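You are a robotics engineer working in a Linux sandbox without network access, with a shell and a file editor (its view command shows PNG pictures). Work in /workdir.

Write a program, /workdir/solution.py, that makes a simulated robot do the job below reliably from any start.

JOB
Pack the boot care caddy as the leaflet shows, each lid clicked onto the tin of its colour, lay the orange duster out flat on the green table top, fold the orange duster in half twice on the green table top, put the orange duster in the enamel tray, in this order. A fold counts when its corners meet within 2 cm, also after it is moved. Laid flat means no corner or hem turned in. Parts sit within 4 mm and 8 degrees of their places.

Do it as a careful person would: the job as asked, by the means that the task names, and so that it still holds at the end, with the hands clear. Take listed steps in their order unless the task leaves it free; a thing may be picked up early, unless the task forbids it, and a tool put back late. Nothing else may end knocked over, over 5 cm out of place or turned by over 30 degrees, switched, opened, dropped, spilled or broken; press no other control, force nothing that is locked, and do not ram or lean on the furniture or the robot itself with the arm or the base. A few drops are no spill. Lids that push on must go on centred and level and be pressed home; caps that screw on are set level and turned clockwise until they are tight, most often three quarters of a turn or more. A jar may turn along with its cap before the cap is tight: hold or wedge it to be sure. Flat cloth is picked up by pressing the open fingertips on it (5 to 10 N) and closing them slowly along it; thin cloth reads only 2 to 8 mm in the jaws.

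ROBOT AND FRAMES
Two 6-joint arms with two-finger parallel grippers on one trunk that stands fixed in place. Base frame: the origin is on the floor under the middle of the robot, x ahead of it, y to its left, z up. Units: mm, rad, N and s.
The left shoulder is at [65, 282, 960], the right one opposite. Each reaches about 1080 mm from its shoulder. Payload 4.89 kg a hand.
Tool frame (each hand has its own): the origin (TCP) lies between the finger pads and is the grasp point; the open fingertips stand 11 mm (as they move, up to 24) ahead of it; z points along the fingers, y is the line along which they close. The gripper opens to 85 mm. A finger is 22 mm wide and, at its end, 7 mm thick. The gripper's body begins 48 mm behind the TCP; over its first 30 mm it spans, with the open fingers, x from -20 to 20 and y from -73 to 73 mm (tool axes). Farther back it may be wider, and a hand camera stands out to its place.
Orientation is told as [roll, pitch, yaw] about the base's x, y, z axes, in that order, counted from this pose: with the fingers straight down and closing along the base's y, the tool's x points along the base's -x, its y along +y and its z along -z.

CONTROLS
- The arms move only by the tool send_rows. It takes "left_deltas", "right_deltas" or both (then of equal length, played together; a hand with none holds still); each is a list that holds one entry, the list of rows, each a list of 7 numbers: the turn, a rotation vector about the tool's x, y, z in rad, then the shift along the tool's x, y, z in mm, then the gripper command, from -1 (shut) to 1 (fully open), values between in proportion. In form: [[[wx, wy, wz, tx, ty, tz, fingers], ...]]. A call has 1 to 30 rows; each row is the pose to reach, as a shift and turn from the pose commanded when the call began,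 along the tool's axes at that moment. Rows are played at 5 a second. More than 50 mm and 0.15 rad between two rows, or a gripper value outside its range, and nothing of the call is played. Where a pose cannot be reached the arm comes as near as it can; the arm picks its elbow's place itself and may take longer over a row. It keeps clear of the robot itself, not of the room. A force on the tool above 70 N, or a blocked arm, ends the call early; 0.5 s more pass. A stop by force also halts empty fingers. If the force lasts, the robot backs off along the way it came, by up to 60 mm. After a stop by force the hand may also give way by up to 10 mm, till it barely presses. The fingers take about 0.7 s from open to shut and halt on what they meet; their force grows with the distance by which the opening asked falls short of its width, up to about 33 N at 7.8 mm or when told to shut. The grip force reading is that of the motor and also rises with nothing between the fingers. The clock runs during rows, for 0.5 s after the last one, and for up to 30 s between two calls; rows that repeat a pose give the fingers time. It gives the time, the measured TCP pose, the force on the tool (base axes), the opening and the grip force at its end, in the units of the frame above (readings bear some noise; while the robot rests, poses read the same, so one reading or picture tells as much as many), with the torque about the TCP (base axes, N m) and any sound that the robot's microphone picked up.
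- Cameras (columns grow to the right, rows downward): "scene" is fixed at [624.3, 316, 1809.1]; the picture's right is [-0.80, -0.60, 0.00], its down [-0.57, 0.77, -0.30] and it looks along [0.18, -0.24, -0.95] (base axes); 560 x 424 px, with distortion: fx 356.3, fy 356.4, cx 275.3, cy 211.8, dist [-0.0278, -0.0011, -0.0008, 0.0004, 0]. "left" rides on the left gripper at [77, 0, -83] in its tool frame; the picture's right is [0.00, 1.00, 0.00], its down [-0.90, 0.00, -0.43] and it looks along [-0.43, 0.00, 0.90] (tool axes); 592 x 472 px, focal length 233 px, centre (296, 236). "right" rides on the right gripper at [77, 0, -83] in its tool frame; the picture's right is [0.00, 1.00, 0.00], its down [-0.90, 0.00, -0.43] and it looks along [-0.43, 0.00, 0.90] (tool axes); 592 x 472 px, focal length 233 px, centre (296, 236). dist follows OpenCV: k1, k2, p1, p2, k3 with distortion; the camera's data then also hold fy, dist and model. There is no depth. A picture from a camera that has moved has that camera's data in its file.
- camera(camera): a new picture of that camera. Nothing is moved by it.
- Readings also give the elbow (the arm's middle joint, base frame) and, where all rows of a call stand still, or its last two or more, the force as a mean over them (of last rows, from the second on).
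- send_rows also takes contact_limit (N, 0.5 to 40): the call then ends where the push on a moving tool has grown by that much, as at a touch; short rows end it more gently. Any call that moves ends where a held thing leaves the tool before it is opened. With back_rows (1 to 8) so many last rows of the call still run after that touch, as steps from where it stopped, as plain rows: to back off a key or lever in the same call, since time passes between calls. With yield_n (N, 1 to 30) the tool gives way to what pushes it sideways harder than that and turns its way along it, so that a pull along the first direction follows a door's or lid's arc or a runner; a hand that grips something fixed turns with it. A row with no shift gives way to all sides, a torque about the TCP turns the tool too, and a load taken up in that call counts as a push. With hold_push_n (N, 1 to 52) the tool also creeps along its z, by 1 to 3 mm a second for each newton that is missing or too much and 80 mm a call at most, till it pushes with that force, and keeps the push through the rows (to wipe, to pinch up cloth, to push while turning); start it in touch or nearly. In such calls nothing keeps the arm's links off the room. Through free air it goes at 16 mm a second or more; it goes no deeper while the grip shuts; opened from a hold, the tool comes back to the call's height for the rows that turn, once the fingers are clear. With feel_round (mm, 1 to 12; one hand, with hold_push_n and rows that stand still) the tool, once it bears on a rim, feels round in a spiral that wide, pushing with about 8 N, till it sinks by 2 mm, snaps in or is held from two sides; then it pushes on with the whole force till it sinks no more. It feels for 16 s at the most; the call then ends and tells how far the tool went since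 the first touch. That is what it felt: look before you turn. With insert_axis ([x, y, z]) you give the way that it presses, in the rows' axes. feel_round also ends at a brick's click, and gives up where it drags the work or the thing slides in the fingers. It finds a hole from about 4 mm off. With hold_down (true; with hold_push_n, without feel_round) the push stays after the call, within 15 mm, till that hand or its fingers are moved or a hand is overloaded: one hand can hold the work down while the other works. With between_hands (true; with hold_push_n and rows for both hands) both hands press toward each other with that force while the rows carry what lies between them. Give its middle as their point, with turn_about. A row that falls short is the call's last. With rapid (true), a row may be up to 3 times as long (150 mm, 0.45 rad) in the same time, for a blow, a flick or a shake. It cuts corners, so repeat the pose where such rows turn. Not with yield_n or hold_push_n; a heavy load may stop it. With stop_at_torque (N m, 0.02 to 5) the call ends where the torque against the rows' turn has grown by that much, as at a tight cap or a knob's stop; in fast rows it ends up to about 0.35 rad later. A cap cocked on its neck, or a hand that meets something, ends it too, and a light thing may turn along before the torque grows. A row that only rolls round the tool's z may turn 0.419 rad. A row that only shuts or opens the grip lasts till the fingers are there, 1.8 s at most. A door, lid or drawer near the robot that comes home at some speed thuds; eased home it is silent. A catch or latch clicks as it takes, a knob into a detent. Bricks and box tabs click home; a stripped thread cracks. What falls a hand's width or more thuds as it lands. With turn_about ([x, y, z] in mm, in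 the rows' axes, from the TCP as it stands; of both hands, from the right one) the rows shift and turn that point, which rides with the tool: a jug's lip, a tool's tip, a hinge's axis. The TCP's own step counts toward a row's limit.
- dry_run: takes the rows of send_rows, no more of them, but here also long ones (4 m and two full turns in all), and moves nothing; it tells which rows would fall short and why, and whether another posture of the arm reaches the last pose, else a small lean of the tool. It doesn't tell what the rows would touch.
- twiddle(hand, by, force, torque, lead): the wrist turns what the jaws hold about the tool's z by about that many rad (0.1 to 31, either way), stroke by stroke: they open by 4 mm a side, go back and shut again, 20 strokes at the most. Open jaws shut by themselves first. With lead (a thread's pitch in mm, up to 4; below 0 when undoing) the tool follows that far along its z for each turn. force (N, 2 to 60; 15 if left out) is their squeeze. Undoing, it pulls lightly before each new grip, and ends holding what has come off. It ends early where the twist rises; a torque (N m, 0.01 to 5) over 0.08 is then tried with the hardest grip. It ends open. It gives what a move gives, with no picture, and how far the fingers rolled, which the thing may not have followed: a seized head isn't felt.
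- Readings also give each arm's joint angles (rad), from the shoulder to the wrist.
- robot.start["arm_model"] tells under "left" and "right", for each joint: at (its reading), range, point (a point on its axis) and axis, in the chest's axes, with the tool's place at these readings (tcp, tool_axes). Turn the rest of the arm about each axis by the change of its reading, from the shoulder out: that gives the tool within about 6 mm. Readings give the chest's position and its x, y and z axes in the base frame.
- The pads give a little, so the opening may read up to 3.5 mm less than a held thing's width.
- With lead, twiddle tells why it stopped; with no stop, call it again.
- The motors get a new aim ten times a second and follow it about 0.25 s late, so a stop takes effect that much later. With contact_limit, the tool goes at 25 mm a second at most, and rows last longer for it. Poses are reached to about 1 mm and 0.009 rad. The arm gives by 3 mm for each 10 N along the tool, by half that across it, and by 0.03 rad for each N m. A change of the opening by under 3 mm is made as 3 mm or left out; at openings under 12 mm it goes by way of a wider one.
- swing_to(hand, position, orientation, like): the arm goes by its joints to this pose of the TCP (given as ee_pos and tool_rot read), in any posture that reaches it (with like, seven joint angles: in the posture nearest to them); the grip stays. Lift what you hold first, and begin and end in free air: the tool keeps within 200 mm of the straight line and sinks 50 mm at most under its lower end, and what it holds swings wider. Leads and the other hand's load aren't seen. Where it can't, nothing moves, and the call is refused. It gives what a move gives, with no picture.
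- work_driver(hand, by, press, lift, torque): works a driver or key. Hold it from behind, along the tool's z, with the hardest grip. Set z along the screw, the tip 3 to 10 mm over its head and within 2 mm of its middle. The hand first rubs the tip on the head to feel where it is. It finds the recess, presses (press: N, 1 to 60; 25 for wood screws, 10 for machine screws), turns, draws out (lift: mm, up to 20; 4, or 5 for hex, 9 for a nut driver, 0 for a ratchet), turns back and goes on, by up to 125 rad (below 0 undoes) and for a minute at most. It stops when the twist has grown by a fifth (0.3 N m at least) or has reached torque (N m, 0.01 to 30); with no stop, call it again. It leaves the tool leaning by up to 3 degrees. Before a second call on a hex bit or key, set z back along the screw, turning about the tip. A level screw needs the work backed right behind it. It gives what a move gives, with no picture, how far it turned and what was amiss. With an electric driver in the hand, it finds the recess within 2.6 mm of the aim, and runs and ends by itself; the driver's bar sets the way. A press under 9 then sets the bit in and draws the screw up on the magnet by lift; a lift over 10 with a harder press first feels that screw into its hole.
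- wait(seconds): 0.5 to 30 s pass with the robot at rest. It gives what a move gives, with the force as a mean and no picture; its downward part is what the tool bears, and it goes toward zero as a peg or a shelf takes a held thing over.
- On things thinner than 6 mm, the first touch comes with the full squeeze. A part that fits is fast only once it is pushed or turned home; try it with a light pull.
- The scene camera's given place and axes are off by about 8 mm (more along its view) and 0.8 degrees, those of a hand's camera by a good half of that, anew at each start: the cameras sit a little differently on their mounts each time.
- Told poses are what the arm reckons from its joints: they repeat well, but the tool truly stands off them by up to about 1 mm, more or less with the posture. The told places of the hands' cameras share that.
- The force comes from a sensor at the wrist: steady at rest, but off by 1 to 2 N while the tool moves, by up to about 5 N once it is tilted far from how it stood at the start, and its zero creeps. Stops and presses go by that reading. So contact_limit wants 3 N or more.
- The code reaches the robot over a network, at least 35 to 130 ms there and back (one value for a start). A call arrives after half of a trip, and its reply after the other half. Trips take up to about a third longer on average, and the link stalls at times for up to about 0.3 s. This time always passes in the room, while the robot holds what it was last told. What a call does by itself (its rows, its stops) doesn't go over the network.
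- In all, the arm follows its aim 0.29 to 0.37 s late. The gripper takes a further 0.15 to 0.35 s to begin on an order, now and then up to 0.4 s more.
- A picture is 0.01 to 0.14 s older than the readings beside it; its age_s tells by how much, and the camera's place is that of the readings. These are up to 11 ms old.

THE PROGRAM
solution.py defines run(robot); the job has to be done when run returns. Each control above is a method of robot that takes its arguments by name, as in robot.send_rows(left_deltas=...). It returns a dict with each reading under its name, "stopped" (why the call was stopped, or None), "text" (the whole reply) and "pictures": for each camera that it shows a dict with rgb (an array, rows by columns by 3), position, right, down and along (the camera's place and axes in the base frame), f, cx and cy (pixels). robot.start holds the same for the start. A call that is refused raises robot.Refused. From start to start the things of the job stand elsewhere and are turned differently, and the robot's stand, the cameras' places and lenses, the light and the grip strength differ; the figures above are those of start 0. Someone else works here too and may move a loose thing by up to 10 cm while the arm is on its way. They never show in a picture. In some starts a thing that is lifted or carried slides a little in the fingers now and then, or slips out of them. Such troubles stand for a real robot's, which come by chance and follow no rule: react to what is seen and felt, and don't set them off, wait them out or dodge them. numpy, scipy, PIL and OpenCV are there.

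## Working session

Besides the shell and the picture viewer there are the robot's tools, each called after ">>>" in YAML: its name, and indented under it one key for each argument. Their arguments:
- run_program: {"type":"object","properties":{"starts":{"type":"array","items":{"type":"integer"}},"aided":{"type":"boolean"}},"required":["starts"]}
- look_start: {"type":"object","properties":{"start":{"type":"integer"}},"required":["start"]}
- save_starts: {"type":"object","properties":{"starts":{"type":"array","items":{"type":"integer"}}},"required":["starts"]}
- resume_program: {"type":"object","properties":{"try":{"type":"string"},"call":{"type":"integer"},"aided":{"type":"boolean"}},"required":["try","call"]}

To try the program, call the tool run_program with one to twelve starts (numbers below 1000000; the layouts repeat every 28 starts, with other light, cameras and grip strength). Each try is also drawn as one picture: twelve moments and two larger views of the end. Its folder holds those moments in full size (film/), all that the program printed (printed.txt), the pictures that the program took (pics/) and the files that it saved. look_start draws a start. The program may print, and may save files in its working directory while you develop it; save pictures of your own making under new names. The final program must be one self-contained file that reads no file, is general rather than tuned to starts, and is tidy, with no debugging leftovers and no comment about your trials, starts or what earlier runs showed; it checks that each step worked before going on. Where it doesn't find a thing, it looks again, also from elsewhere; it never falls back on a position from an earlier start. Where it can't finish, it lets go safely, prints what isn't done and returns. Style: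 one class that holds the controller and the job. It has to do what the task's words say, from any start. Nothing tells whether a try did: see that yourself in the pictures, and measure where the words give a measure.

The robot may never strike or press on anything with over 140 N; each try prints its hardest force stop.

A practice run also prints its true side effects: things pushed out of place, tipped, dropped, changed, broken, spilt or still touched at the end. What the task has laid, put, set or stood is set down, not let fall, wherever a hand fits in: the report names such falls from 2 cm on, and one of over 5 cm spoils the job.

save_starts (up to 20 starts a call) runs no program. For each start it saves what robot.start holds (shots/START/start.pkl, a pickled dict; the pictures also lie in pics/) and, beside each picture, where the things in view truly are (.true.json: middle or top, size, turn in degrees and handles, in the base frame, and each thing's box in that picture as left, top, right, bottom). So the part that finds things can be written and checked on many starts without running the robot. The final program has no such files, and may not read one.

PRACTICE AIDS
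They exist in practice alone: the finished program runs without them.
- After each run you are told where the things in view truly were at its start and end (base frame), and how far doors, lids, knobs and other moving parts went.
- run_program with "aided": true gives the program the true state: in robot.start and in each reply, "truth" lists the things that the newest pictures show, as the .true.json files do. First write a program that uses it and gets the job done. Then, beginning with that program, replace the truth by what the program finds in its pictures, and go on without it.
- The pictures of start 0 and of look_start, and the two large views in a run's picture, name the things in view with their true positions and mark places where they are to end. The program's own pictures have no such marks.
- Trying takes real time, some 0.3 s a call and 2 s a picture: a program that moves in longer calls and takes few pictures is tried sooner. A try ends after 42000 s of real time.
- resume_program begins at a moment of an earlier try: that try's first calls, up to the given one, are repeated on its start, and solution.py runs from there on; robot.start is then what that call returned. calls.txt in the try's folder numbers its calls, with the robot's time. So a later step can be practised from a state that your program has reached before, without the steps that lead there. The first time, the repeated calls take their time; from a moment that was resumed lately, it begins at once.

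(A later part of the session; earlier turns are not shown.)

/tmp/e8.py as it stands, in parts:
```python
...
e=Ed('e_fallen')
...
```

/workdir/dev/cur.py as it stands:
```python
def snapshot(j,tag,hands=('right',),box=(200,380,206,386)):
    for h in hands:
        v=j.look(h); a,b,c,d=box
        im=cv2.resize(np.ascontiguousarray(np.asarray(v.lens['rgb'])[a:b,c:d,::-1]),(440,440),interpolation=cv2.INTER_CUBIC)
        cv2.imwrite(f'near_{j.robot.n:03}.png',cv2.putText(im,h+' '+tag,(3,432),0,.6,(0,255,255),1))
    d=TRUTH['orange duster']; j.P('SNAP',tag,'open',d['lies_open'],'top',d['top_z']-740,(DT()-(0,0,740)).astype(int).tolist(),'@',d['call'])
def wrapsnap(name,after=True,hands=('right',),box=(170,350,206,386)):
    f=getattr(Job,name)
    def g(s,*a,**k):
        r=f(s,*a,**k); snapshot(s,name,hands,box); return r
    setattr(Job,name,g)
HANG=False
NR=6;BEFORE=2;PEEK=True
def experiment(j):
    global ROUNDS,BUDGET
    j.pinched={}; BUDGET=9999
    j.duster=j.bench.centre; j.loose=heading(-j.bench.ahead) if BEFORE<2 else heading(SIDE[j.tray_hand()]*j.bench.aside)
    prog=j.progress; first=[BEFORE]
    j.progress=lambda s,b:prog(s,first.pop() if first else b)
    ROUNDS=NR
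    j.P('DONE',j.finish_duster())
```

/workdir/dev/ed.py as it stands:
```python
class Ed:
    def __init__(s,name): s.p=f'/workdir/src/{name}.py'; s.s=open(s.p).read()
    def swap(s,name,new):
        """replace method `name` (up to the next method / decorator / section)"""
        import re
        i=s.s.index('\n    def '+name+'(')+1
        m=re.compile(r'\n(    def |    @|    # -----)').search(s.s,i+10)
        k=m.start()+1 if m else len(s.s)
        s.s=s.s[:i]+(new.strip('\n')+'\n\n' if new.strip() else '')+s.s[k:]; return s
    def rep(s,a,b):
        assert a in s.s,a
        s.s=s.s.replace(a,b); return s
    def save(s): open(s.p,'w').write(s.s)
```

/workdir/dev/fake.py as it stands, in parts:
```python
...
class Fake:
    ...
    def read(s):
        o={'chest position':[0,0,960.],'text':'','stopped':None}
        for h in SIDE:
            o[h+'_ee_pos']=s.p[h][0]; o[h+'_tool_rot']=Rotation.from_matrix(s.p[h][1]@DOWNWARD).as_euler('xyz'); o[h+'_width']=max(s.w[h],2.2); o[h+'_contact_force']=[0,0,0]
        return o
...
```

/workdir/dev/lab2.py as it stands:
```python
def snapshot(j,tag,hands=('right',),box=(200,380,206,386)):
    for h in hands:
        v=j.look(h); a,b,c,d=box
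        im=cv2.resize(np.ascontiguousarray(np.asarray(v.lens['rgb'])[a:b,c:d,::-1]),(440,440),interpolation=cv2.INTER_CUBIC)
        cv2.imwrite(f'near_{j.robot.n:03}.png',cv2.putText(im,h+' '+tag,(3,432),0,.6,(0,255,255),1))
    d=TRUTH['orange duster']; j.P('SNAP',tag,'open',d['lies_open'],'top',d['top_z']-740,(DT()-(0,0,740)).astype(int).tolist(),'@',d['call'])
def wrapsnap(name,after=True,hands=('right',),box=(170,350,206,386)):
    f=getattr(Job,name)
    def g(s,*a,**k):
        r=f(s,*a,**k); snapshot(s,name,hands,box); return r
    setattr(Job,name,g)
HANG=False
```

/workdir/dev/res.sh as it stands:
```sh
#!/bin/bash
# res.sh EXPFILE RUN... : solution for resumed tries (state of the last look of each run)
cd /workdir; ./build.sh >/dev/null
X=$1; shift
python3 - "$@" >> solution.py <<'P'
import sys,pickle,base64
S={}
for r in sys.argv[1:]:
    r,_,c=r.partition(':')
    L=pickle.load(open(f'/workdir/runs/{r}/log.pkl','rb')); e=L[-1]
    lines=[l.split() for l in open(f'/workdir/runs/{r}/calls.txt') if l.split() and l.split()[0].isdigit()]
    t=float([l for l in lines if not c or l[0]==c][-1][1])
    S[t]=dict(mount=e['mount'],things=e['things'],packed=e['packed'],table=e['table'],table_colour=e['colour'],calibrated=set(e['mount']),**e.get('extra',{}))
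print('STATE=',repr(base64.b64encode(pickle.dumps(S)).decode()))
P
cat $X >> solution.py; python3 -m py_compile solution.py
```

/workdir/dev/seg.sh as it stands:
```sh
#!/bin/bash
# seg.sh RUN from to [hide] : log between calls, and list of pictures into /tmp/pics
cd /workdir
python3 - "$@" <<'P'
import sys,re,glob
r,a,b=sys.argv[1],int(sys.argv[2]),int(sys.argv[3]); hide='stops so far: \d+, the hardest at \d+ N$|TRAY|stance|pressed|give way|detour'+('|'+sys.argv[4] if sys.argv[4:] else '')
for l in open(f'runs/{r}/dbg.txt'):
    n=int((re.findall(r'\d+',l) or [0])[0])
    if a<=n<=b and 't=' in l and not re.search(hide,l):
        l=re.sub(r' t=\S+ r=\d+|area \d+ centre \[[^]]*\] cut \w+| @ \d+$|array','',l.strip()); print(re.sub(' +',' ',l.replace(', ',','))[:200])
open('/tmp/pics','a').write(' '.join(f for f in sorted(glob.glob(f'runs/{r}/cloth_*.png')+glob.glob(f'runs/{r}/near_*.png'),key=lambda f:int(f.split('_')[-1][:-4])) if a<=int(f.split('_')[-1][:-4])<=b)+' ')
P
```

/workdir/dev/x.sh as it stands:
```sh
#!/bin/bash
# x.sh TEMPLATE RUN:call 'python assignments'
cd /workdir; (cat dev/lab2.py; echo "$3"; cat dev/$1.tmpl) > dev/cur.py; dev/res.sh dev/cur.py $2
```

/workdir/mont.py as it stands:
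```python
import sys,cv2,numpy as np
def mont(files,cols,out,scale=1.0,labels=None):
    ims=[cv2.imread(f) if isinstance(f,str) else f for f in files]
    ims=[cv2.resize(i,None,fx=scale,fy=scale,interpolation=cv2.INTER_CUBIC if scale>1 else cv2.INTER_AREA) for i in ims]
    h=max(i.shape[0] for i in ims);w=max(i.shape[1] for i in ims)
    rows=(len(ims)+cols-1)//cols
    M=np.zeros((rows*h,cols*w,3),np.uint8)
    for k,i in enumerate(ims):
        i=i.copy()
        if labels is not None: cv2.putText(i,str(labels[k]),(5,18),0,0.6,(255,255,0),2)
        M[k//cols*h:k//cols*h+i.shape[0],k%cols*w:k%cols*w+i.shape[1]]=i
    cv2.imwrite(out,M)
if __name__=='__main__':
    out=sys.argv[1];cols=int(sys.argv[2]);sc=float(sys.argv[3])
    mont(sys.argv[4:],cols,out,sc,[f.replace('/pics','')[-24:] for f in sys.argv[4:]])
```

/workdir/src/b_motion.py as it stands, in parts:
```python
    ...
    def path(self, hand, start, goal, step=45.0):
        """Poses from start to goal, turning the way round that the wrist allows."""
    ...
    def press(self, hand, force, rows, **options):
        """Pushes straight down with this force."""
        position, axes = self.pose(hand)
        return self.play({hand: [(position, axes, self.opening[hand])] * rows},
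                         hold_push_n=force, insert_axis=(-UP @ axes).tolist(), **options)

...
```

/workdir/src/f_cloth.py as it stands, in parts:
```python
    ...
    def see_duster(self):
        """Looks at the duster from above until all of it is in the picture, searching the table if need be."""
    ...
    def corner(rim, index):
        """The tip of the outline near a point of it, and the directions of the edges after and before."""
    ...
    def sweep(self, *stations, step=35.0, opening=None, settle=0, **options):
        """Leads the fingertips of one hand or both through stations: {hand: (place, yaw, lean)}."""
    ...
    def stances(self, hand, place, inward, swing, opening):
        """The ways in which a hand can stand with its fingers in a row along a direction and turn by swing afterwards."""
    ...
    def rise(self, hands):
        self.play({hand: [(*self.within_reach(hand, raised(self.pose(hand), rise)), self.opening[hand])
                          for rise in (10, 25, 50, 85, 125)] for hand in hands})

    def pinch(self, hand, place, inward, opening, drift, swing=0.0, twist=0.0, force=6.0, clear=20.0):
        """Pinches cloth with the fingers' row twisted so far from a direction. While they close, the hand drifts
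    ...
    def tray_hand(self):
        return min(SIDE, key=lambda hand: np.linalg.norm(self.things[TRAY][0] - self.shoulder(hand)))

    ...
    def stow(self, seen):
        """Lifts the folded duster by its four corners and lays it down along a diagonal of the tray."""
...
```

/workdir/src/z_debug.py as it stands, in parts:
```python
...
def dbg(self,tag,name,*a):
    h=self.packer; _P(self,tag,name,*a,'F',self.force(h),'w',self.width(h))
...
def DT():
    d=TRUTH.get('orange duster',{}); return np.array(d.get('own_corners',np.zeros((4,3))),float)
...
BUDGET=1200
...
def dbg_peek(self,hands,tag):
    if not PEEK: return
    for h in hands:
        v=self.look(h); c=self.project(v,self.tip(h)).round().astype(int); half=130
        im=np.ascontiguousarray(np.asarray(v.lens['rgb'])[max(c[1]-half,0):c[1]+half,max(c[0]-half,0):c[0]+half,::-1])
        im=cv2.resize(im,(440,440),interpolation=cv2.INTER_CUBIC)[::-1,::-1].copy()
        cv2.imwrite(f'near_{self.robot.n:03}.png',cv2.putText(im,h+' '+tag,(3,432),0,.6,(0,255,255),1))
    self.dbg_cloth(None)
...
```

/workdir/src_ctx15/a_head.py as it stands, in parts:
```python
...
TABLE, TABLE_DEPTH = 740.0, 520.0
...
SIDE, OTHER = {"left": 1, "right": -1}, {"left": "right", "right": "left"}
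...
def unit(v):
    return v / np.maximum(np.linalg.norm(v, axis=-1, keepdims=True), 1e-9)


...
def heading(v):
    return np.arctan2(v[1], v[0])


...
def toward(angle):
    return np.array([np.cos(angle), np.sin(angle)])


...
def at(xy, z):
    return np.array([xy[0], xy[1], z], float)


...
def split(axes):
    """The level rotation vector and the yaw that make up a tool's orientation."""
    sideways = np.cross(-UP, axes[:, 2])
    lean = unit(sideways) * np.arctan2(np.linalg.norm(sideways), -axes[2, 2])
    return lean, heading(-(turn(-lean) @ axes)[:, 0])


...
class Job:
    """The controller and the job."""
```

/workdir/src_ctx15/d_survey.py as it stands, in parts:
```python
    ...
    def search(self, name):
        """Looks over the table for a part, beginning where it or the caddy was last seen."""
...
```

View /workdir/v/a.png

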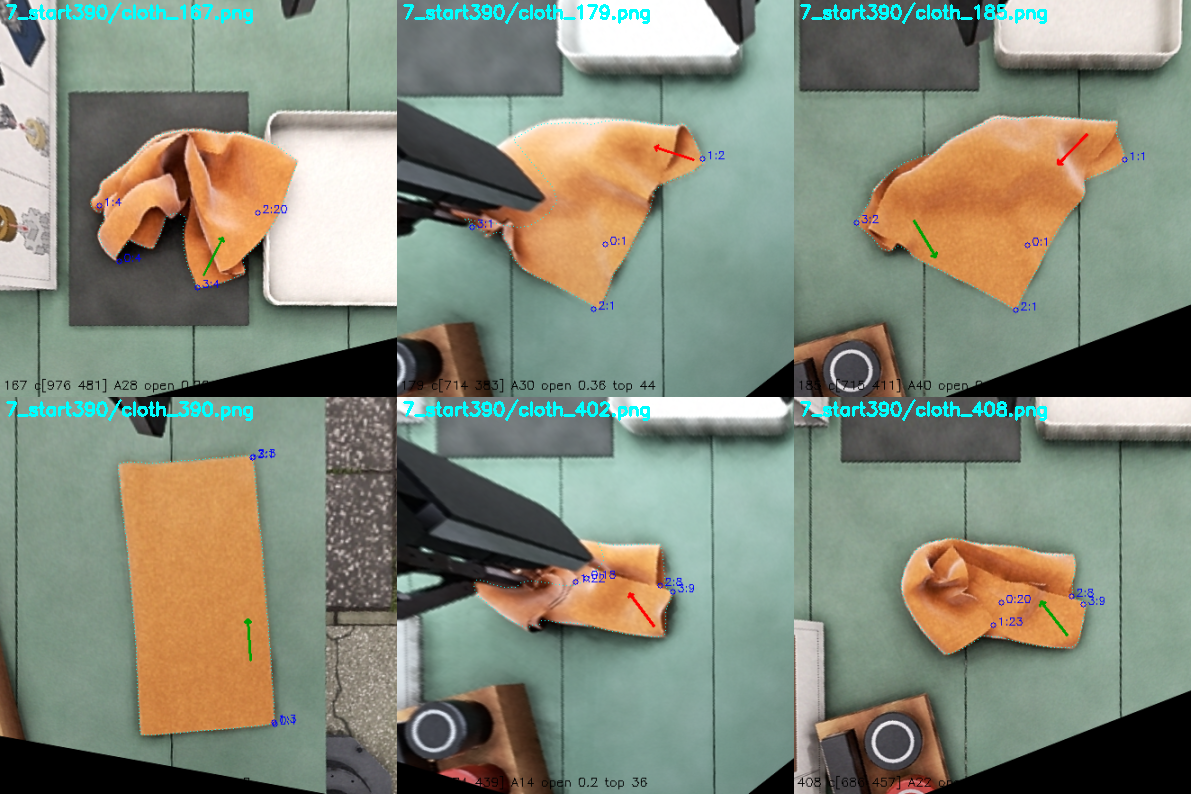

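```bash
cd /workdir; python3 - <<'P'
import sys; sys.path.insert(0,'dev')
from ed import Ed
Ed('f_cloth').rep('''            if self.pinch(hand, corner.tip + (18 + opening / 2) * corner.inward, corner.inward, opening,
                          0.0 if twist else 0.5, swing, twist, force):
''','''            place = corner.tip + (18 + opening / 2) * corner.inward
            if not self.stances(hand, place, toward(heading(corner.inward) + twist), swing, opening):
                twist = np.pi / 2 - twist
            if self.pinch(hand, place, corner.inward, opening, 0.0 if twist else 0.5, swing, twist, force):
''').save()
P
rm -f /tmp/pics; H='glided|side|frame|ROUND'; dev/seg.sh 087_start398 251 376 $H 2>/dev/null; dev/seg.sh 087_start395 211 236 $H 2>/dev/null; dev/seg.sh 087_start380 211 236 $H 2>/dev/null;  python3 mont.py v/a.png 6 0.65 $(cat /tmp/pics)
```

```text
251 CLOTH open 0.66 top 775.0 [[821,-33,753],[773,150,745],[597,137,743],[634,-138,766]]
251 SMOOTH turn_over -179 swing -1 [72.4 -1.3]
261 CLOTH open 0.7 top 775.0 [[800,-91,755],[764,145,745],[575,146,717],[562,-131,750]]
261 clasp {'left': ([585.8,131. ]),'right': ([ 585.1,-137. ])} {'left': 1.25,'right': 1.25} 44
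270 clasped left tip [586.3 131.7 741. ] F [-2.1 -4.9 2.5] w 10.8 | right tip [ 585.2 -136.5 740.5] F [1.1 1.2 1. ] w 0.0 |
272 TROUBLE the duster's corners were not caught 0 ['finish_duster','flatten','smooth','turn_over','raise_hem','clasp']
275 CLOTH open 0.69 top 768.0 [[766,-114,758],[763,145,744],[578,188,735],[570,-93,680]]
285 CLOTH open 0.8 top 765.0 [[906,-109,750],[833,145,743],[635,153,742],[631,-136,755]]
285 SMOOTH turn_over 179 swing 1 [ 8.4 -5.1]
295 CLOTH open 0.86 top 766.0 [[851,-134,753],[776,130,743],[574,148,721],[563,-136,750]]
295 clasp {'left': ([585.8,133.9]),'right': ([ 585.1,-135. ])} {'left': 1.25,'right': 1.25} 44
304 clasped left tip [585.8 134.5 741.5] F [-3. -4.6 2. ] w 2.0 | right tip [ 585. -135.7 741.5] F [1.4 1.1 0.8] w 0.0 |
306 TROUBLE the duster's corners were not caught 0 ['finish_duster','flatten','smooth','turn_over','raise_hem','clasp']
309 CLOTH open 0.84 top 763.0 [[821,-136,753],[782,134,741],[584,186,741],[565,-91,694]]
319 CLOTH open 0.9 top 757.0 [[890,-139,756],[813,127,741],[610,149,742],[603,-138,753]]
319 SMOOTH turn_over 179 swing 1 [ 5.5 -0.9]
329 CLOTH open 0.92 top 763.0 [[854,-137,754],[792,119,744],[573,146,722],[565,-141,748]]
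329 clasp {'left': ([585.8,132. ]),'right': ([ 585.1,-136. ])} {'left': 1.25,'right': 1.25} 44
338 clasped left tip [586. 132.2 742.5] F [-0.8 -5. 7.2] w 2.0 | right tip [ 584.9 -136.7 740.8] F [1.9 1.4 1.1] w 0.0 |
340 TROUBLE the duster's corners were not caught 0 ['finish_duster','flatten','smooth','turn_over','raise_hem','clasp']
343 CLOTH open 0.9 top 767.0 [[831,-140,754],[802,122,748],[590,186,743],[564,-97,705]]
353 CLOTH open 0.94 top 761.0 [[890,-146,753],[827,117,741],[610,150,743],[602,-138,752]]
353 SMOOTH tauten 94 swing 25
363 CLOTH open 0.95 top 755.0 [[888,-139,753],[822,115,741],[598,148,742],[603,-139,752]]
363 SMOOTH turn_over -180 swing 0 [ 4.7 -2.2]
373 CLOTH open 0.93 top 755.0 [[856,-140,754],[792,115,742],[573,146,722],[566,-143,748]]
373 clasp {'left': ([585.8,131. ]),'right': ([ 585.1,-137. ])} {'left': 1.25,'right': 1.25} 44
211 CLOTH open 0.7 top 772.0 [[798,194,741],[655,186,743],[699,-89,743],[877,-50,743]]
211 SMOOTH turn_over -169 swing -11 [ 44.8 -16.6]
221 CLOTH open 0.72 top 762.0 [[798,188,741],[574,177,664],[572,-108,671],[796,-72,741]]
221 clasp {'left': ([584.2,171.9]),'right': ([583.9,-94.6])} {'left': 1.2,'right': 1.25} 44
230 clasped left tip [584.8 172.2 740.8] F [-0.8 -2.7 -0.2] w 0.0 | right tip [583.9 -94.7 740.9] F [-0.2 -0.5 0.1] w 0.0 |
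232 TROUBLE the duster's corners were not caught 0 ['finish_duster','flatten','smooth','turn_over','raise_hem','clasp']
235 CLOTH open 0.72 top 762.0 [[798,188,741],[573,176,664],[572,-108,671],[796,-72,741]]
211 CLOTH open 0.61 top 778.0 [[616,161,749],[599,378,741],[369,354,746],[469,143,746]]
211 SMOOTH turn_over -83 swing -7 [ 4.1 27.8]
221 CLOTH open 0.62 top 750.0 [[638,74,628],[634,262,741],[349,258,746],[356,78,626]]
221 clasp {'left': ([362.9, 84.2]),'right': ([626.9, 85.2])} {'left': 1.25,'right': 1.25} 44
230 clasped left tip [363.3 84.5 741.4] F [-0.3 0.1 0.1] w 0.0 | right tip [627.1 85.5 741. ] F [-1.2 0.7 -0.7] w 0.0 |
232 TROUBLE the duster's corners were not caught 0 ['finish_duster','flatten','smooth','turn_over','raise_hem','clasp']
235 CLOTH open 0.62 top 750.0 [[638,72,628],[634,262,741],[349,258,746],[356,79,626]]
```

View /workdir/v/a.png

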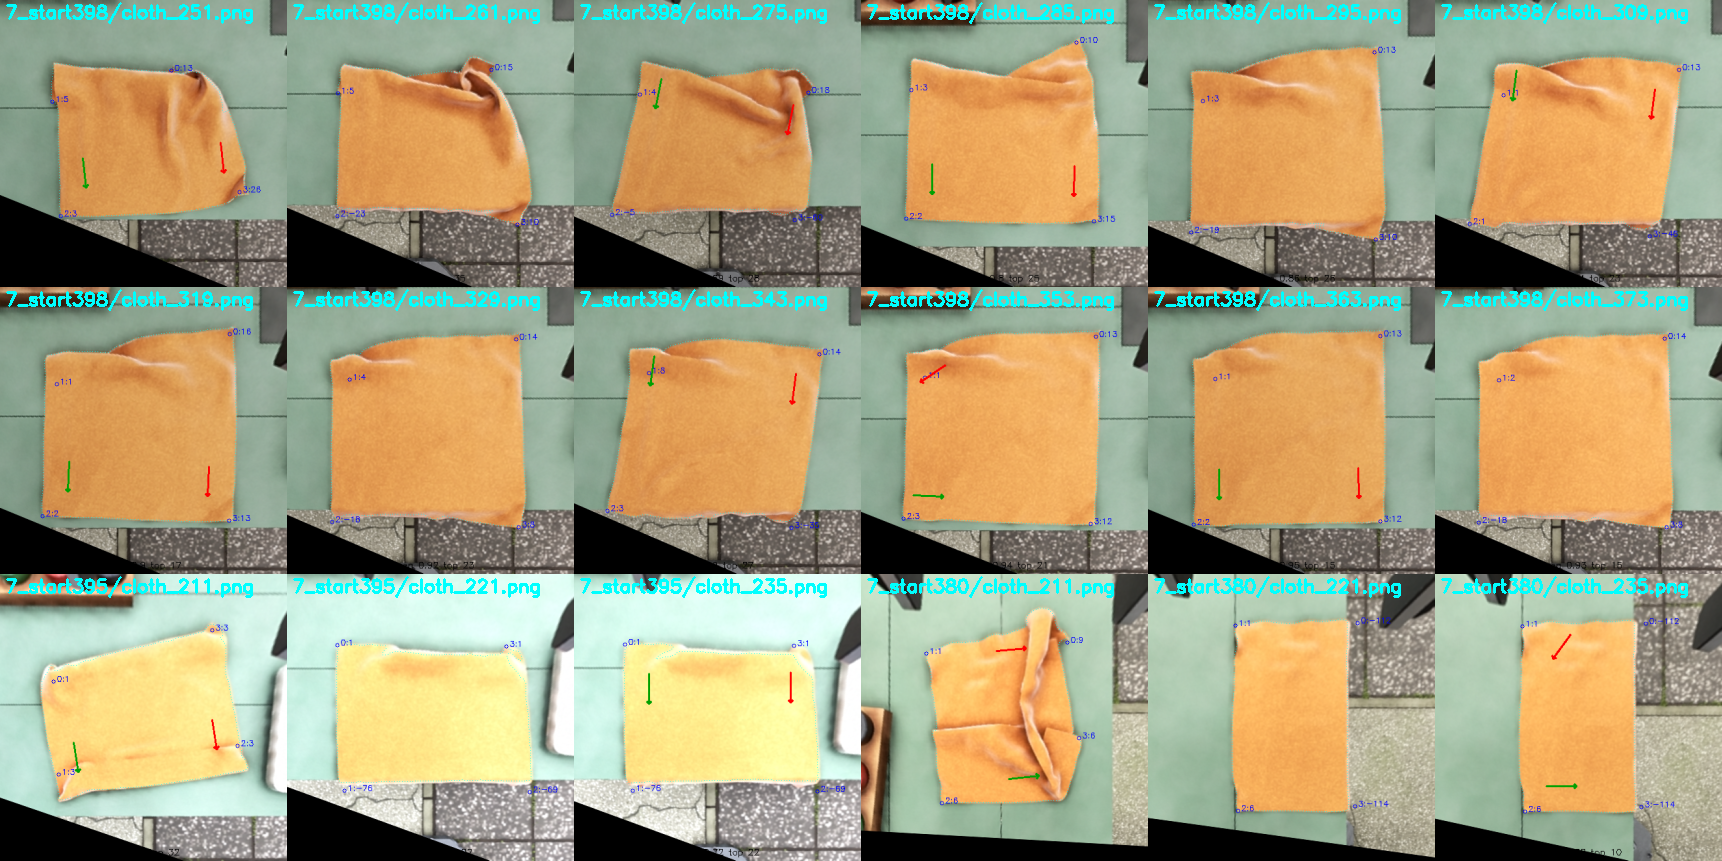

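```bash
cd /workdir; for d in runs/087* runs/078* runs/079*; do echo $d $(grep " edge [0-9]" $d/dbg.txt | tail -1 | awk '{printf "%.1f %.2f",$5,$6}') $(grep " clasped " $d/dbg.txt | grep -o "F \[[^]]*\]" | sed 's/F \[ *//' | awk '{printf "%s ",$1}'); done; rm -f /tmp/pics; H='glided|side'; dev/seg.sh 087_start395 323 456 $H 2>/dev/null;  python3 mont.py v/a.png 6 0.65 $(cat /tmp/pics)
```

```text
runs/087_start364 591.0 -0.00 4. -1.2 4.4 -0.6 0.6
runs/087_start368 590.1 -0.07 -0.7 -0.3 0.1 0.5 -0.2 0.1 -0.9 0.7 2.1
runs/087_start371 590.3 -0.18 4. 0.2 3.5 0.3 0.9
runs/087_start374 591.0 -0.00 4.2 0.5 3.7 0.1 2.4 0.8 1.3
runs/087_start377 590.6 -0.17 1.2 3.8 1. 3.3 0.7 3.5 5.6
runs/087_start380 91.5 89.83 -0.3 -1.2 -0.5 -1.9 -0.3 -1.6 -0.4 -1.5 -0.4 -1.
runs/087_start383 591.2 -0.11 -0.6 -3.2 -0.5 -3. -2.
runs/087_start386 591.2 0.02 1.4 1. 1.1 0.8 0.4 1.2 2.
runs/087_start390 139.8 90.04 1.4 0.9 2.4 1.1 2.1 1.2 2.4 1. 2.4 0.8 3.4 0.8
runs/087_start393 590.0 -0.23 0.5 1.6 1. 3. 1.8 3.2 3.2
runs/087_start395 590.1 0.02 -0.8 -0.2 0.6 0.6 0.4 0.5 0.1 0.3 0.4 0.6
runs/087_start398 591.5 -0.14 -2.1 1.1 -3. 1.4 -0.8 1.9 -1.7 2. -1.4 1.7
runs/078_start280 589.9 -0.11 3.1 -0.9 2.5 -0.2 1.7 -1. 0.2
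runs/078_start282 590.3 -0.16 -2.1 -1. -2.3 -1.1 -2.1 -0.5 -0.5
runs/078_start284 590.5 0.12 0.1 1.9 0.9 1.6 0.4 1.6 1. 2.1
runs/078_start287 590.3 0.14 -1.6 -1.1 -2.4 -1.4 -1.3 -1.5 -1.6 -1.4 -0.6
runs/078_start289 590.4 -0.10 -3.5 0. -4. -0.5 -4.4 0.6 0.1
runs/078_start291
runs/078_start293 590.2 -0.12 -2.1 3.9 -2.1 3.8 3.8
runs/078_start296
runs/078_start299 590.1 -0.18 -0.4 -0.5 -0.3 -0.8 -0.3 -0.7 0.6
runs/078_start301 591.1 -0.07 0.7 1.6 -0.3 1.4 1.4 1.5 2.1
runs/078_start303 589.7 -0.10 2.3 -4.5 2.2 -3.9 2.8 -3.2 -2.4
runs/078_start306 140.5 89.96 -4.9 0.9 -4.8 0.9 -4.9 0.5 -4.3 1.2
runs/079_start309
runs/079_start314
runs/079_start324
runs/079_start329
323 CLOTH open 0.53 top 758.0 [[600,-32,747],[599,-35,741],[892,-37,741],[894,-32,743]]
323 frame 0.0 306 150 area 48.3 fill 0.946 blunt [3.1 4.9 2.3] [92. 78. 89.] 264
323 ROUND done 2 open 0.53 top 18.0 pairs [ 6. 7. 292. 293. 294. 295.]
323 present 298.8849029161571 [-35.2 -1.2] 0.0
333 CLOTH open 0.51 top 751.0 [[568,-33,731],[574,-35,722],[858,-39,741],[860,-34,743]]
333 present 298.8849029161571 [-0.5 0.4] 0.49999999999999434
333 clasp {'left': ([584.2, 93.9]),'right': ([583.9,-22.1])} {'left': 1.25,'right': 1.25} 44
342 clasped left tip [584.5 94.5 741. ] F [ 0.1 -2.8 1.1] w 3.0 | right tip [584.7 -22.5 742.7] F [ 0.3 -0.8 4.6] w 2.3 |
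346 CLOTH open 0.3 top 824.0 [[714,-32,822],[714,-35,820],[636,-46,741],[633,-42,741]]
347 CLOTH open 0.3 top 824.0 [[714,-32,822],[714,-35,820],[636,-46,741],[633,-42,741]]
347 shifts [([ 53.2,-15.3]),([118.7, -7.8])]
354 CLOTH open 0.28 top 759.0 [[615,-50,747],[613,-51,741],[626,-45,742],[624,-41,741]]
354 frame 0.5 155 157 area 25.9 fill 0.958 blunt [3.9 2.9 1.5 1.9] [ 93. 86. 92. 105.] 243
354 ROUND done 3 open 0.28 top 19.0 pairs [ 5. 6. 13. 14. 14. 15.]
357 present 152.9028799572177 [-51.3 11.2] -0.49999999999999434
367 CLOTH open 0.26 top 759.0 [[565,-39,738],[570,-40,726],[578,-34,735],[577,-30,732]]
367 present 152.9028799572177 [1.2 1.1] 0.0
368 clasp {'right': ([581.6,-27.2])} {'right': 1.25} 44
377 clasped right tip [581.9 -27.2 744.1] F [ 0.4 -1. 6.8] w 3.0 |
379 TROUBLE the duster's corners were not caught 0 ['finish_duster','stow','clasp']
382 CLOTH open 0.25 top 759.0 [[569,-62,739],[571,-62,729],[579,-57,735],[578,-53,733]]
382 frame 8.5 147 156 area 23.3 fill 0.911 blunt [4.7 4.6 1.3 5.4] [ 86. 85. 93. 110.] juts 243
382 ROUND done 3 open 0.25 top 19.0 pairs [ 5. 10. 11. 12. 12. 14.]
385 present 147.0 [-1.9 13.8] -8.500000000000005
395 CLOTH open 0.25 top 759.0 [[563,-40,722],[571,-40,713],[574,-36,722],[575,-32,720]]
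395 present 147.0 [3.1 0.2] -0.9999999999999887
396 clasp {'right': ([581.6,-26.3])} {'right': 1.25} 44
405 clasped right tip [582.2 -26.6 741.7] F [ 0.6 -0.9 3.4] w 9.1 |
407 TROUBLE the duster's corners were not caught 0 ['finish_duster','stow','clasp']
410 CLOTH open 0.25 top 760.0 [[582,-85,747],[581,-83,739],[590,-77,742],[589,-72,741]]
410 frame 21.5 152 158 area 23.1 fill 0.861 blunt [2.5 4.5 3.3 2.6] [ 90. 83. 91. 127.] juts 240
410 ROUND done 3 open 0.25 top 20.0 pairs [ 5. 8. 11. 12. 14. 16.]
413 present 151.45467587969193 [ 1.3 25.1] -21.50000000000001
423 CLOTH open 0.23 top 759.0 [[567,-41,711],[576,-39,705],[579,-35,714],[581,-31,712]]
423 present 151.45467587969193 [ 7.6 -0.9] -0.9999999999999887
433 CLOTH open 0.23 top 759.0 [[569,-41,708],[577,-40,703],[581,-35,713],[583,-32,712]]
433 present 151.45467587969193 [8.8 0.5] -1.5000000000000084
443 CLOTH open 0.22 top 759.0 [[569,-40,707],[576,-39,702],[583,-35,713],[585,-32,712]]
443 present 151.45467587969193 [ 9.3 -0.4] -0.49999999999999434
453 CLOTH open 0.25 top 758.0 [[564,-39,717],[572,-38,711],[576,-35,722],[578,-32,721]]
453 TROUBLE the duster does not slide into place 0 ['finish_duster','stow','present']
455 CLOTH open 0.25 top 758.0 [[564,-39,717],[572,-38,711],[576,-35,722],[578,-32,721]]
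455 frame 0.5 135 157 area 22.6 fill 0.961 blunt [5.1 4.7 1.5 5.6] [ 96. 84. 94. 104.] juts 248
455 ROUND done 0 open 0.25 top 18.0 pairs [ 4. 10. 12. 13. 14. 16.]
455 steady 82.46515997076449 226.67424840288908
```

View /workdir/v/a.png

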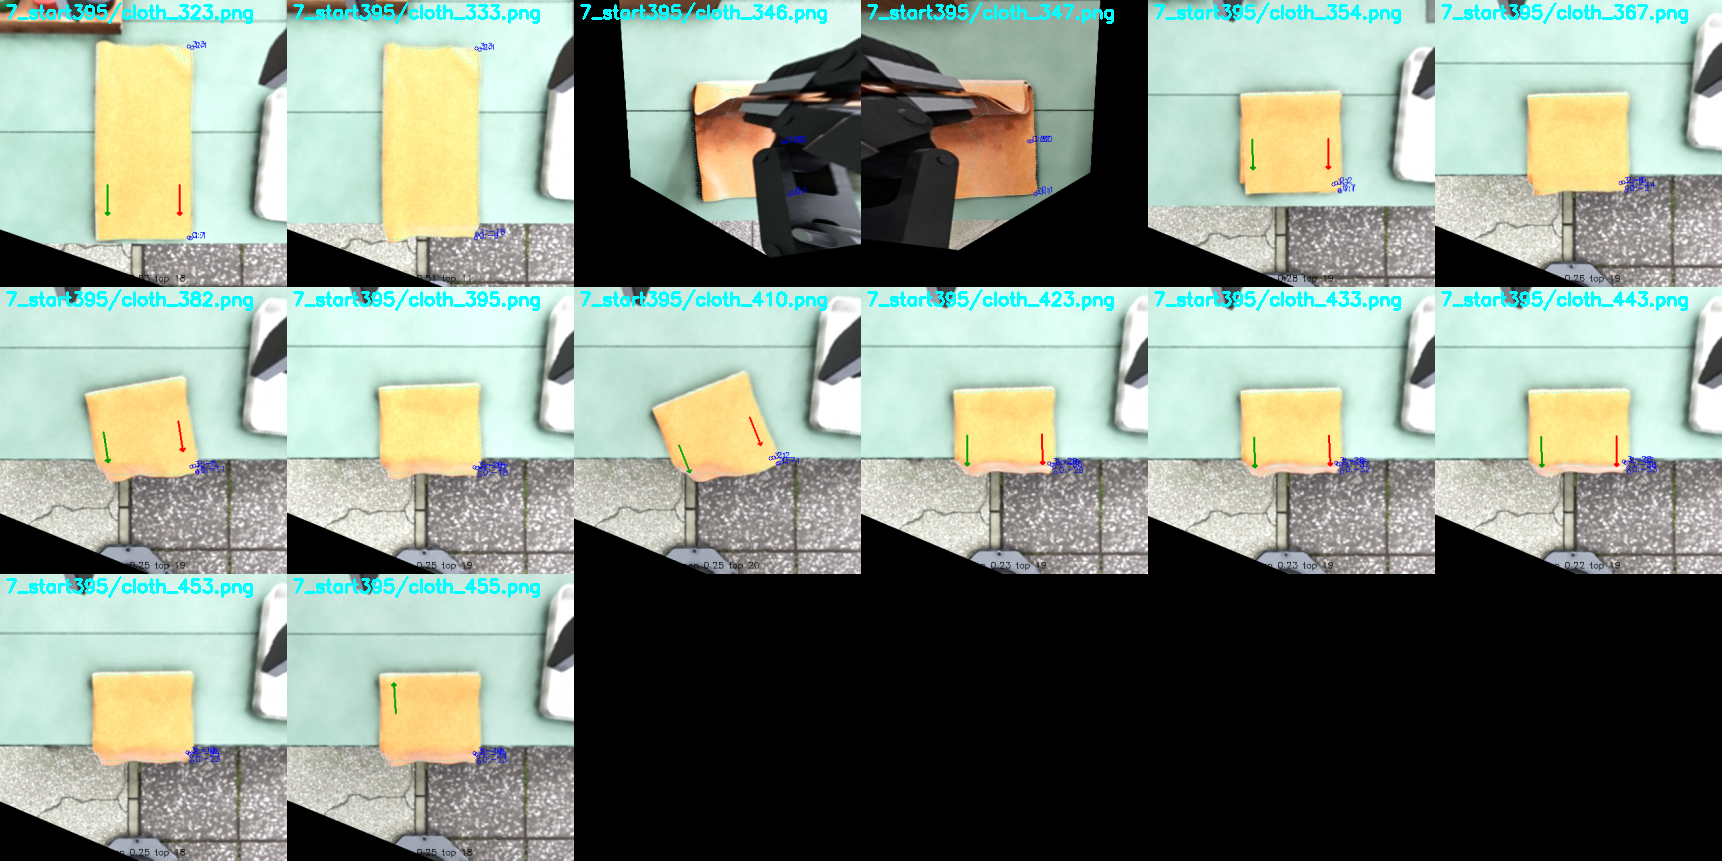

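```bash
cd /workdir; grep -h " shifts " runs/087*/dbg.txt runs/078*/dbg.txt | sed 's/array//g;s/t=[0-9]* r=[0-9]*//;s/  */ /g' | paste - - ; cat > dev/t66.py <<'P'
import sys,re,glob,numpy as np
for d in sorted(x for a in sys.argv[1:] for x in glob.glob(f'/workdir/runs/{a}*')):
    L=open(d+'/dbg.txt').read().splitlines(); C=lambda l:np.array(eval(re.search(r'\[\[.*\]\]',l)[0]))
    for i,l in enumerate(L):
        if ' clasp {' in l and l.count('array')==1:
            p=np.array([float(x) for x in re.search(r'array\(\[(.*?)\]',l)[1].split(',')]+[740])
            c=C([x for x in L[:i] if 'CLOTH' in x][-1]); flat=C([x for x in L[:i] if 'CLOTH' in x][-2])
            w=next(re.search(r' w (\S+)',x)[1] for x in L[i:] if 'clasped' in x)
            k=next((n for n in range(i,len(L)) if 'ROUND' in L[n]),None)
            if k is None: continue
            aft=[C(x) for x in L[i:k] if 'CLOTH' in x]; e=aft[-1]
            f=lambda a:' '.join(','.join(f'{v:.0f}' for v in r) for r in a)
            print(d[-12:],'flat',f(flat-[*flat.mean(0)[:2],740]),'| jut',f(c-p),'w',w,'| end',f(e-[*e.mean(0)[:2],740]),L[k].split()[-1])
            for a in aft[:2] if len(aft)>2 else (): print('        ',f(a-p))
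P
python3 dev/t66.py 078 087 090 091
```

```text
283 shifts [([ 73.3, -15. ]), ([58.6, 0.5])]	324 shifts [([62.4, -9.6]), ([ 78.8, -11.9])]
407 shifts [([51.2, -4.7]), ([56.3, -0.8])]	448 shifts [([ 54.6, -12.1]), ([73.5, -9.2])]
320 shifts [([60.5, -8. ]), ([62.7, -1.3])]	361 shifts [([56.4, -1.7]), ([67.7, -6.8])]
309 shifts [([82.7, -8. ]), ([51.5, 2.1])]	350 shifts [([ 50.2, -14.2]), ([ 58.7, -18.1])]
308 shifts [([60.6, -4.3]), ([59. , 0.9])]	349 shifts [([52.6, -8.6]), ([64.9, -9.4])]
289 shifts [([ 9.5, 63.9])]	338 shifts [([62.9, -5.8]), ([53.5, 9.6])]
379 shifts [([55.4, -3.8]), ([68.9, -3.9])]	302 shifts [([59.4, 3.9]), ([53.9, 5.1])]
343 shifts [([ 46.8, -13.7]), ([ 67.6, -11.5])]	298 shifts [([ 3.2, 59. ])]
522 shifts [([ 7.5, 63.2]), ([10.3, 64.5])]	336 shifts [([52.5, -8.6]), ([64.8, -5.7])]
377 shifts [([55.3, -3.6]), ([66.9, -4.6])]	306 shifts [([60.2, 1.7]), ([60.1, 7.5])]
347 shifts [([ 53.2, -15.3]), ([118.7, -7.8])]	424 shifts [([43.8, -7.5]), ([69.9, -2.4])]
296 shifts [([59.1, 1.2]), ([60.2, -0.6])]	337 shifts [([53.7, -4.7]), ([66.7, -2.4])]
302 shifts [([59.2, 1.2]), ([60.9, -2.4])]	343 shifts [([55.3, -1.6]), ([63.1, -7.1])]
268 shifts [([55.7, 1. ]), ([49.8, 2.3])]	478 shifts [([61.6, -1. ]), ([56.2, 5.8])]
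519 shifts [([ 45.9, -23.9]), ([ 57.1, -16. ])]	286 shifts [([66. , 1.8]), ([60.6, 2.1])]
327 shifts [([ 53.3, -13.7]), ([ 72.8, -11.4])]	322 shifts [([65.6, -4.8]), ([65.5, 0.8])]
365 shifts [([44.1, -1.9]), ([53.6, -6.1])]	422 shifts [([61.4, 3.9]), ([55.3, 3.9])]
463 shifts [([54.9, 0.9]), ([61.7, -1.8])]	326 shifts [([59.4, -2. ]), ([58.8, -0.3])]
367 shifts [([47.8, 6. ]), ([60.9, 3.7])]	339 shifts [([62.1, -0. ]), ([61.1, 3.1])]
380 shifts [([57.2, -5. ]), ([69.1, -7.7])]	535 shifts [([ 9.3, 52.7])]
078_start280 flat -3,2,3 -1,2,10 2,-2,1 1,-1,3 | jut -16,-11,-11 -18,-11,-2 -12,-15,-11 -13,-14,-10 w 4.5 | end -1,4,8 3,4,16 -1,-5,5 -0,-2,7 15.]
078_start282 flat 3,1,1 -3,-0,6 -6,-1,3 5,1,3 | jut -11,-12,-7 -18,-13,-2 -20,-13,-7 -10,-11,-3 w 4.4 | end -0,-2,5 0,-0,11 -4,2,8 4,0,7 7.]
078_start287 flat 3,-2,1 -1,10,2 -1,-2,3 -2,-6,10 | jut -12,-9,-9 -14,4,-10 -17,-9,-4 -20,-12,3 w 4.4 | end -0,-5,5 -3,10,7 1,-2,10 3,-4,15 17.]
078_start289 flat -1,-2,5 -2,2,4 1,-0,3 1,0,1 | jut -16,-13,-6 -17,-8,-8 -11,-11,-11 -10,-10,-14 w 4.6 | end 0,3,11 -3,5,10 2,-1,8 1,-6,5 13.]
078_start293 flat -4,-2,4 2,2,3 4,-0,2 -2,-0,6 | jut -19,-12,-4 -11,-8,-6 -9,-12,-6 -18,-12,-1 w 4.0 | end -4,1,15 4,1,13 2,-4,15 -2,2,17 9.]
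078_start299 flat -3,0,8 2,-2,3 2,0,1 -0,0,10 | jut -20,-13,-6 -14,-13,-9 -12,-13,-12 -17,-12,-2 w 4.2 | end -2,2,10 -0,-0,8 -2,-2,5 4,2,13 10.]
078_start301 flat -5,-2,4 1,1,3 4,2,1 -1,-0,11 | jut -17,-14,-7 -11,-10,-5 -8,-11,-5 -16,-11,3 w 4.7 | end -5,0,8 3,-0,7 2,-4,5 -1,4,16 13.]
078_start303 flat 3,1,1 -2,-0,6 -4,-1,4 3,1,3 | jut -11,-12,-7 -16,-13,-5 -18,-13,-8 -11,-12,-6 w 4.5 | end -1,-2,5 2,1,10 -1,1,8 1,0,7 7.]
087_start364 flat -0,-1,3 -2,-1,4 2,-0,7 0,3,1 | jut -16,-12,-9 -16,-12,-8 -16,-11,-1 -14,-8,-10 w 4.4 | end -2,-2,9 -0,2,11 4,4,15 -2,-4,7 13.]
087_start368 flat -4,1,7 -2,4,1 4,-3,2 2,-2,1 | jut -18,-11,-7 -12,-8,-11 -10,-15,-8 -10,-14,-10 w 4.0 | end -1,4,12 -1,4,8 2,-3,7 1,-6,5 12.]
087_start371 flat -4,-0,10 2,-1,1 3,3,3 -1,-1,5 | jut -20,-10,1 -8,-11,-11 -10,-7,-4 -14,-10,-3 w 3.6 | end -3,6,20 -1,-10,5 5,0,11 -0,4,17 21.]
087_start374 flat -7,2,10 -6,-2,9 5,-2,3 7,1,1 | jut -22,-10,-3 -22,-13,-3 -10,-14,-4 -6,-12,-7 w 4.1 | end -4,5,17 -2,2,16 4,-2,9 2,-5,5 17.]
087_start377 flat -2,-1,4 -2,0,9 2,0,1 3,1,3 | jut -17,-12,-7 -19,-12,-1 -13,-11,-9 -13,-10,-6 w 4.8 | end -0,1,8 2,3,14 -2,-3,5 0,-0,7 12.]
087_start383 flat 0,1,3 2,1,4 -0,-0,11 -2,-1,1 | jut -12,-11,-14 -12,-10,-12 -19,-13,-4 -12,-12,-17 w 4.5 | end -2,-2,7 4,3,9 2,4,19 -4,-4,5 17.]
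087_start386 flat -2,-1,14 -4,1,4 2,-1,3 3,0,1 | jut -19,-11,4 -16,-9,-7 -10,-11,-6 -9,-10,-7 w 4.4 | end 1,4,19 -3,4,9 2,-1,7 1,-7,5 18.]
087_start393 flat -6,0,3 4,-3,3 4,1,1 -2,2,9 | jut -19,-11,-7 -9,-13,-5 -8,-10,-7 -18,-8,2 w 4.3 | end -4,1,8 0,-2,7 0,-2,5 4,4,13 10.]
087_start395 flat -4,-3,7 -6,-4,1 6,2,2 4,6,1 | jut -17,-12,-2 -12,-13,-14 -4,-7,-5 -5,-3,-8 w 3.0 | end -5,-4,-1 -3,-4,-11 5,2,-5 4,6,-7 14.]
087_start395 flat -5,-4,-1 -3,-4,-11 5,2,-5 4,6,-7 | jut -19,-14,-18 -11,-14,-27 -8,-10,-18 -7,-6,-20 w 9.1 | end -4,-6,7 -4,-4,-1 4,2,2 4,7,1 16.]
090_start380 flat -3,-2,12 -4,4,6 8,-4,6 -2,3,4 | jut -14,-21,7 -14,-14,0 -3,-20,-8 -12,-14,-3 w 4.4 | end 2,-3,24 4,1,11 -6,-5,9 -0,7,9 18.]
         -14,-19,11 -15,-14,3 -4,-22,4 -13,-15,2
         -14,-17,18 -15,-12,12 -3,-20,14 -14,-12,10
091_start390 flat -4,-3,5 3,-4,4 1,3,2 0,4,1 | jut -14,-19,-4 -8,-20,-6 -9,-13,-5 -10,-11,-8 w 4.7 | end -0,0,10 -2,-1,8 2,-1,7 1,2,5 5.]
         -15,-20,4 -8,-22,3 -9,-14,0 -10,-13,-2
         -18,-16,14 -11,-17,13 -13,-11,8 -14,-8,6
```

```bash
cd /workdir; cat > dev/x37.tmpl <<'P'
def experiment(j):
    global BUDGET
    j.pinched={}; BUDGET=9999
    def note(tag):
        c=DT(); o=np.argsort(FIRST[0][:,2]); print(tag,' '.join(','.join(f'{v:.0f}' for v in r) for r in (c-c[o[0]])[o[1:]]),'|',c[o[0]].round(),round(np.linalg.norm(c[:,None]-c,axis=-1).max()))
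    peek=Job.dbg_peek
    Job.dbg_peek=lambda s,h,t:(peek(s,h,t),note(t))
    j.see_tray=lambda v:None
    seen=j.see_duster(); FIRST=[DT()]; note('start')
    g=j.grip
    j.grip=lambda *a:(g(*a),j.dbg_peek([a[0]],'opened'))
    j.stow(seen); seen=j.see_duster(); note('end')
    h=j.tray_hand()
    for inset in PATS:
        tip=DT().mean(0)[:2]; u=unit(seen.centre-tip); p=tip+inset*u; st=heading(u)-SIDE[h]*np.pi/2,np.zeros(3)
        j.sweep({h:(at(p,TABLE+120),*st)},{h:(at(p,TABLE+35),*st)},opening=0,settle=1)
        j.sweep({h:(at(p,TABLE+5),*st)},contact_limit=6); j.press(h,12,4)
        j.dbg_peek([h],'pat'); j.rise([h]); seen=j.see_duster(); note('patted')
P
grep -n "ROUND done 3\| clasp {'right" runs/087_start371/dbg.txt runs/087_start386/dbg.txt | cut -c1-90; dev/x.sh x37 "087_start371:381" 'PEEK=True;PATS=(22,50)'
```

```text
runs/087_start371/dbg.txt:172:368 t=702 r=1228 ROUND done 3 open 0.26 top 22.0 pairs [ 5. 
runs/087_start371/dbg.txt:180:382 t=733 r=1275 clasp {'right': array([581.5, -92.9])} {'ri
runs/087_start386/dbg.txt:168:350 t=735 r=1279 ROUND done 3 open 0.27 top 18.0 pairs [ 2. 
runs/087_start386/dbg.txt:176:364 t=766 r=1323 clasp {'right': array([582.7,  12.1])} {'ri
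```

>>> resume_program:
  try: "087_start371"
  call: 381
  aided: true

```text
start 371: the program ran to its end; ended at 844 s after 56 calls; force stops 0; side effects: none; picture: runs/092_start371/film.png
truly, at the start (base frame, mm): boot care caddy middle [920.0, 197.0, 753.0], turned -87.0 degrees; black polish tin middle [727.0, 201.0, 757.0], turned -132.0 degrees; red polish tin middle [748.0, 375.0, 757.0], turned -93.0 degrees; green polish tin middle [731.0, -2.0, 757.0], turned -80.0 degrees; black shoe brush middle [862.0, -13.0, 757.0], turned 97.0 degrees; yellow shoe brush middle [823.0, 370.0, 757.0], turned -90.0 degrees; leather oil bottle middle [808.0, 238.0, 777.0], turned -107.0 degrees; black tin lid middle [721.0, 111.0, 746.0], turned -117.0 degrees; red tin lid middle [656.0, 418.0, 746.0], turned 38.0 degrees; green tin lid middle [696.0, 303.0, 746.0], turned -93.0 degrees; orange duster middle [951.0, -336.0, 763.0], its own corners [[1000.0, -258.0, 744.0], [1024.0, -321.0, 750.0], [863.0, -336.0, 741.0], [894.0, -251.0, 745.0]], 23% lying open; green table top top [850.0, -260.0, 740.0], turned -90.0 degrees; tray top [746.0, -376.0, 744.0], turned -81.0 degrees; enamel tray middle [746.0, -376.0, 752.0], turned -81.0 degrees
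truly, at the end (base frame, mm): boot care caddy middle [959.0, 196.0, 753.0], turned -90.0 degrees; black polish tin middle [980.0, 288.0, 769.0], turned -127.0 degrees; red polish tin middle [980.0, 219.0, 769.0], turned -99.0 degrees; green polish tin middle [980.0, 151.0, 769.0], turned -63.0 degrees; black shoe brush middle [924.0, 257.0, 769.0], turned -90.0 degrees; yellow shoe brush middle [922.0, 133.0, 769.0], turned 89.0 degrees; leather oil bottle middle [980.0, 93.0, 789.0], turned -162.0 degrees; black tin lid middle [980.0, 288.0, 783.0], turned -111.0 degrees; red tin lid middle [980.0, 219.0, 783.0], turned -16.0 degrees; green tin lid middle [980.0, 151.0, 783.0], turned -141.0 degrees; orange duster middle [739.0, -388.0, 749.0], its own corners [[682.0, -454.0, 756.0], [687.0, -479.0, 745.0], [686.0, -472.0, 748.0], [683.0, -456.0, 750.0]], 27% lying open; green table top top [850.0, -260.0, 740.0], turned -90.0 degrees; tray top [746.0, -376.0, 744.0], turned -81.0 degrees; enamel tray middle [746.0, -376.0, 752.0], turned -81.0 degrees; rusty toothed disc middle [880.0, -590.0, 746.0], turned -90.0 degrees; roller wing nut middle [790.0, -725.0, 883.0], turned -90.0 degrees
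start -3,4,7 -7,1,8 -12,1,12 | [ 574. -104.  729.] 17
scooped -1,2,8 -6,-1,9 -9,-1,13 | [ 567. -103.  731.] 16
stroked -1,5,3 -6,1,7 -9,2,11 | [ 569. -109.  746.] 14
hang -3,3,-2 -3,4,4 -5,7,6 | [ 828. -312.  978.] 10
laid -2,4,0 -4,2,6 -7,5,8 | [ 702. -447.  775.] 12
opened -5,4,3 -10,6,7 -11,11,11 | [ 701. -452.  773.] 19
end -3,8,5 -5,23,11 -7,25,16 | [ 688. -478.  745.] 30
pat -1,8,1 -4,23,2 -6,25,2 | [ 688. -479.  745.] 26
patted -2,7,3 -5,23,5 -7,25,11 | [ 688. -479.  745.] 28
pat -1,7,4 -4,23,6 -4,25,13 | [ 688. -479.  745.] 28
patted -1,7,3 -4,23,5 -5,25,11 | [ 687. -479.  745.] 28
```

```bash
cd /workdir; rm -f /tmp/pics; dev/seg.sh 092_start371 0 99 'CLOTH' 2>/dev/null;  python3 mont.py v/a.png 6 0.62 $(cat /tmp/pics)
```

```text
9 present 149.64832399588624 [-6.2 -0.4] 0.49999999999999434
15 glided left tip [620.7 24. 741.6] F [ 3.3 -1.2 9.7] w 0.0 | right tip [620.4 -92.2 743.2] F [ 3.3 1.2 10.7] w 0.0 |
19 present 149.64832399588624 [-0.5 0.8] 0.0
20 clasp {'right': ([581.5,-94.1])} {'right': 1.25} 44
31 clasped right tip [581.8 -93.9 744.6] F [ 1.6 -1.5 6.9] w 3.9 |
31 stow [44.8 54. ] 0.1603977510439023
```

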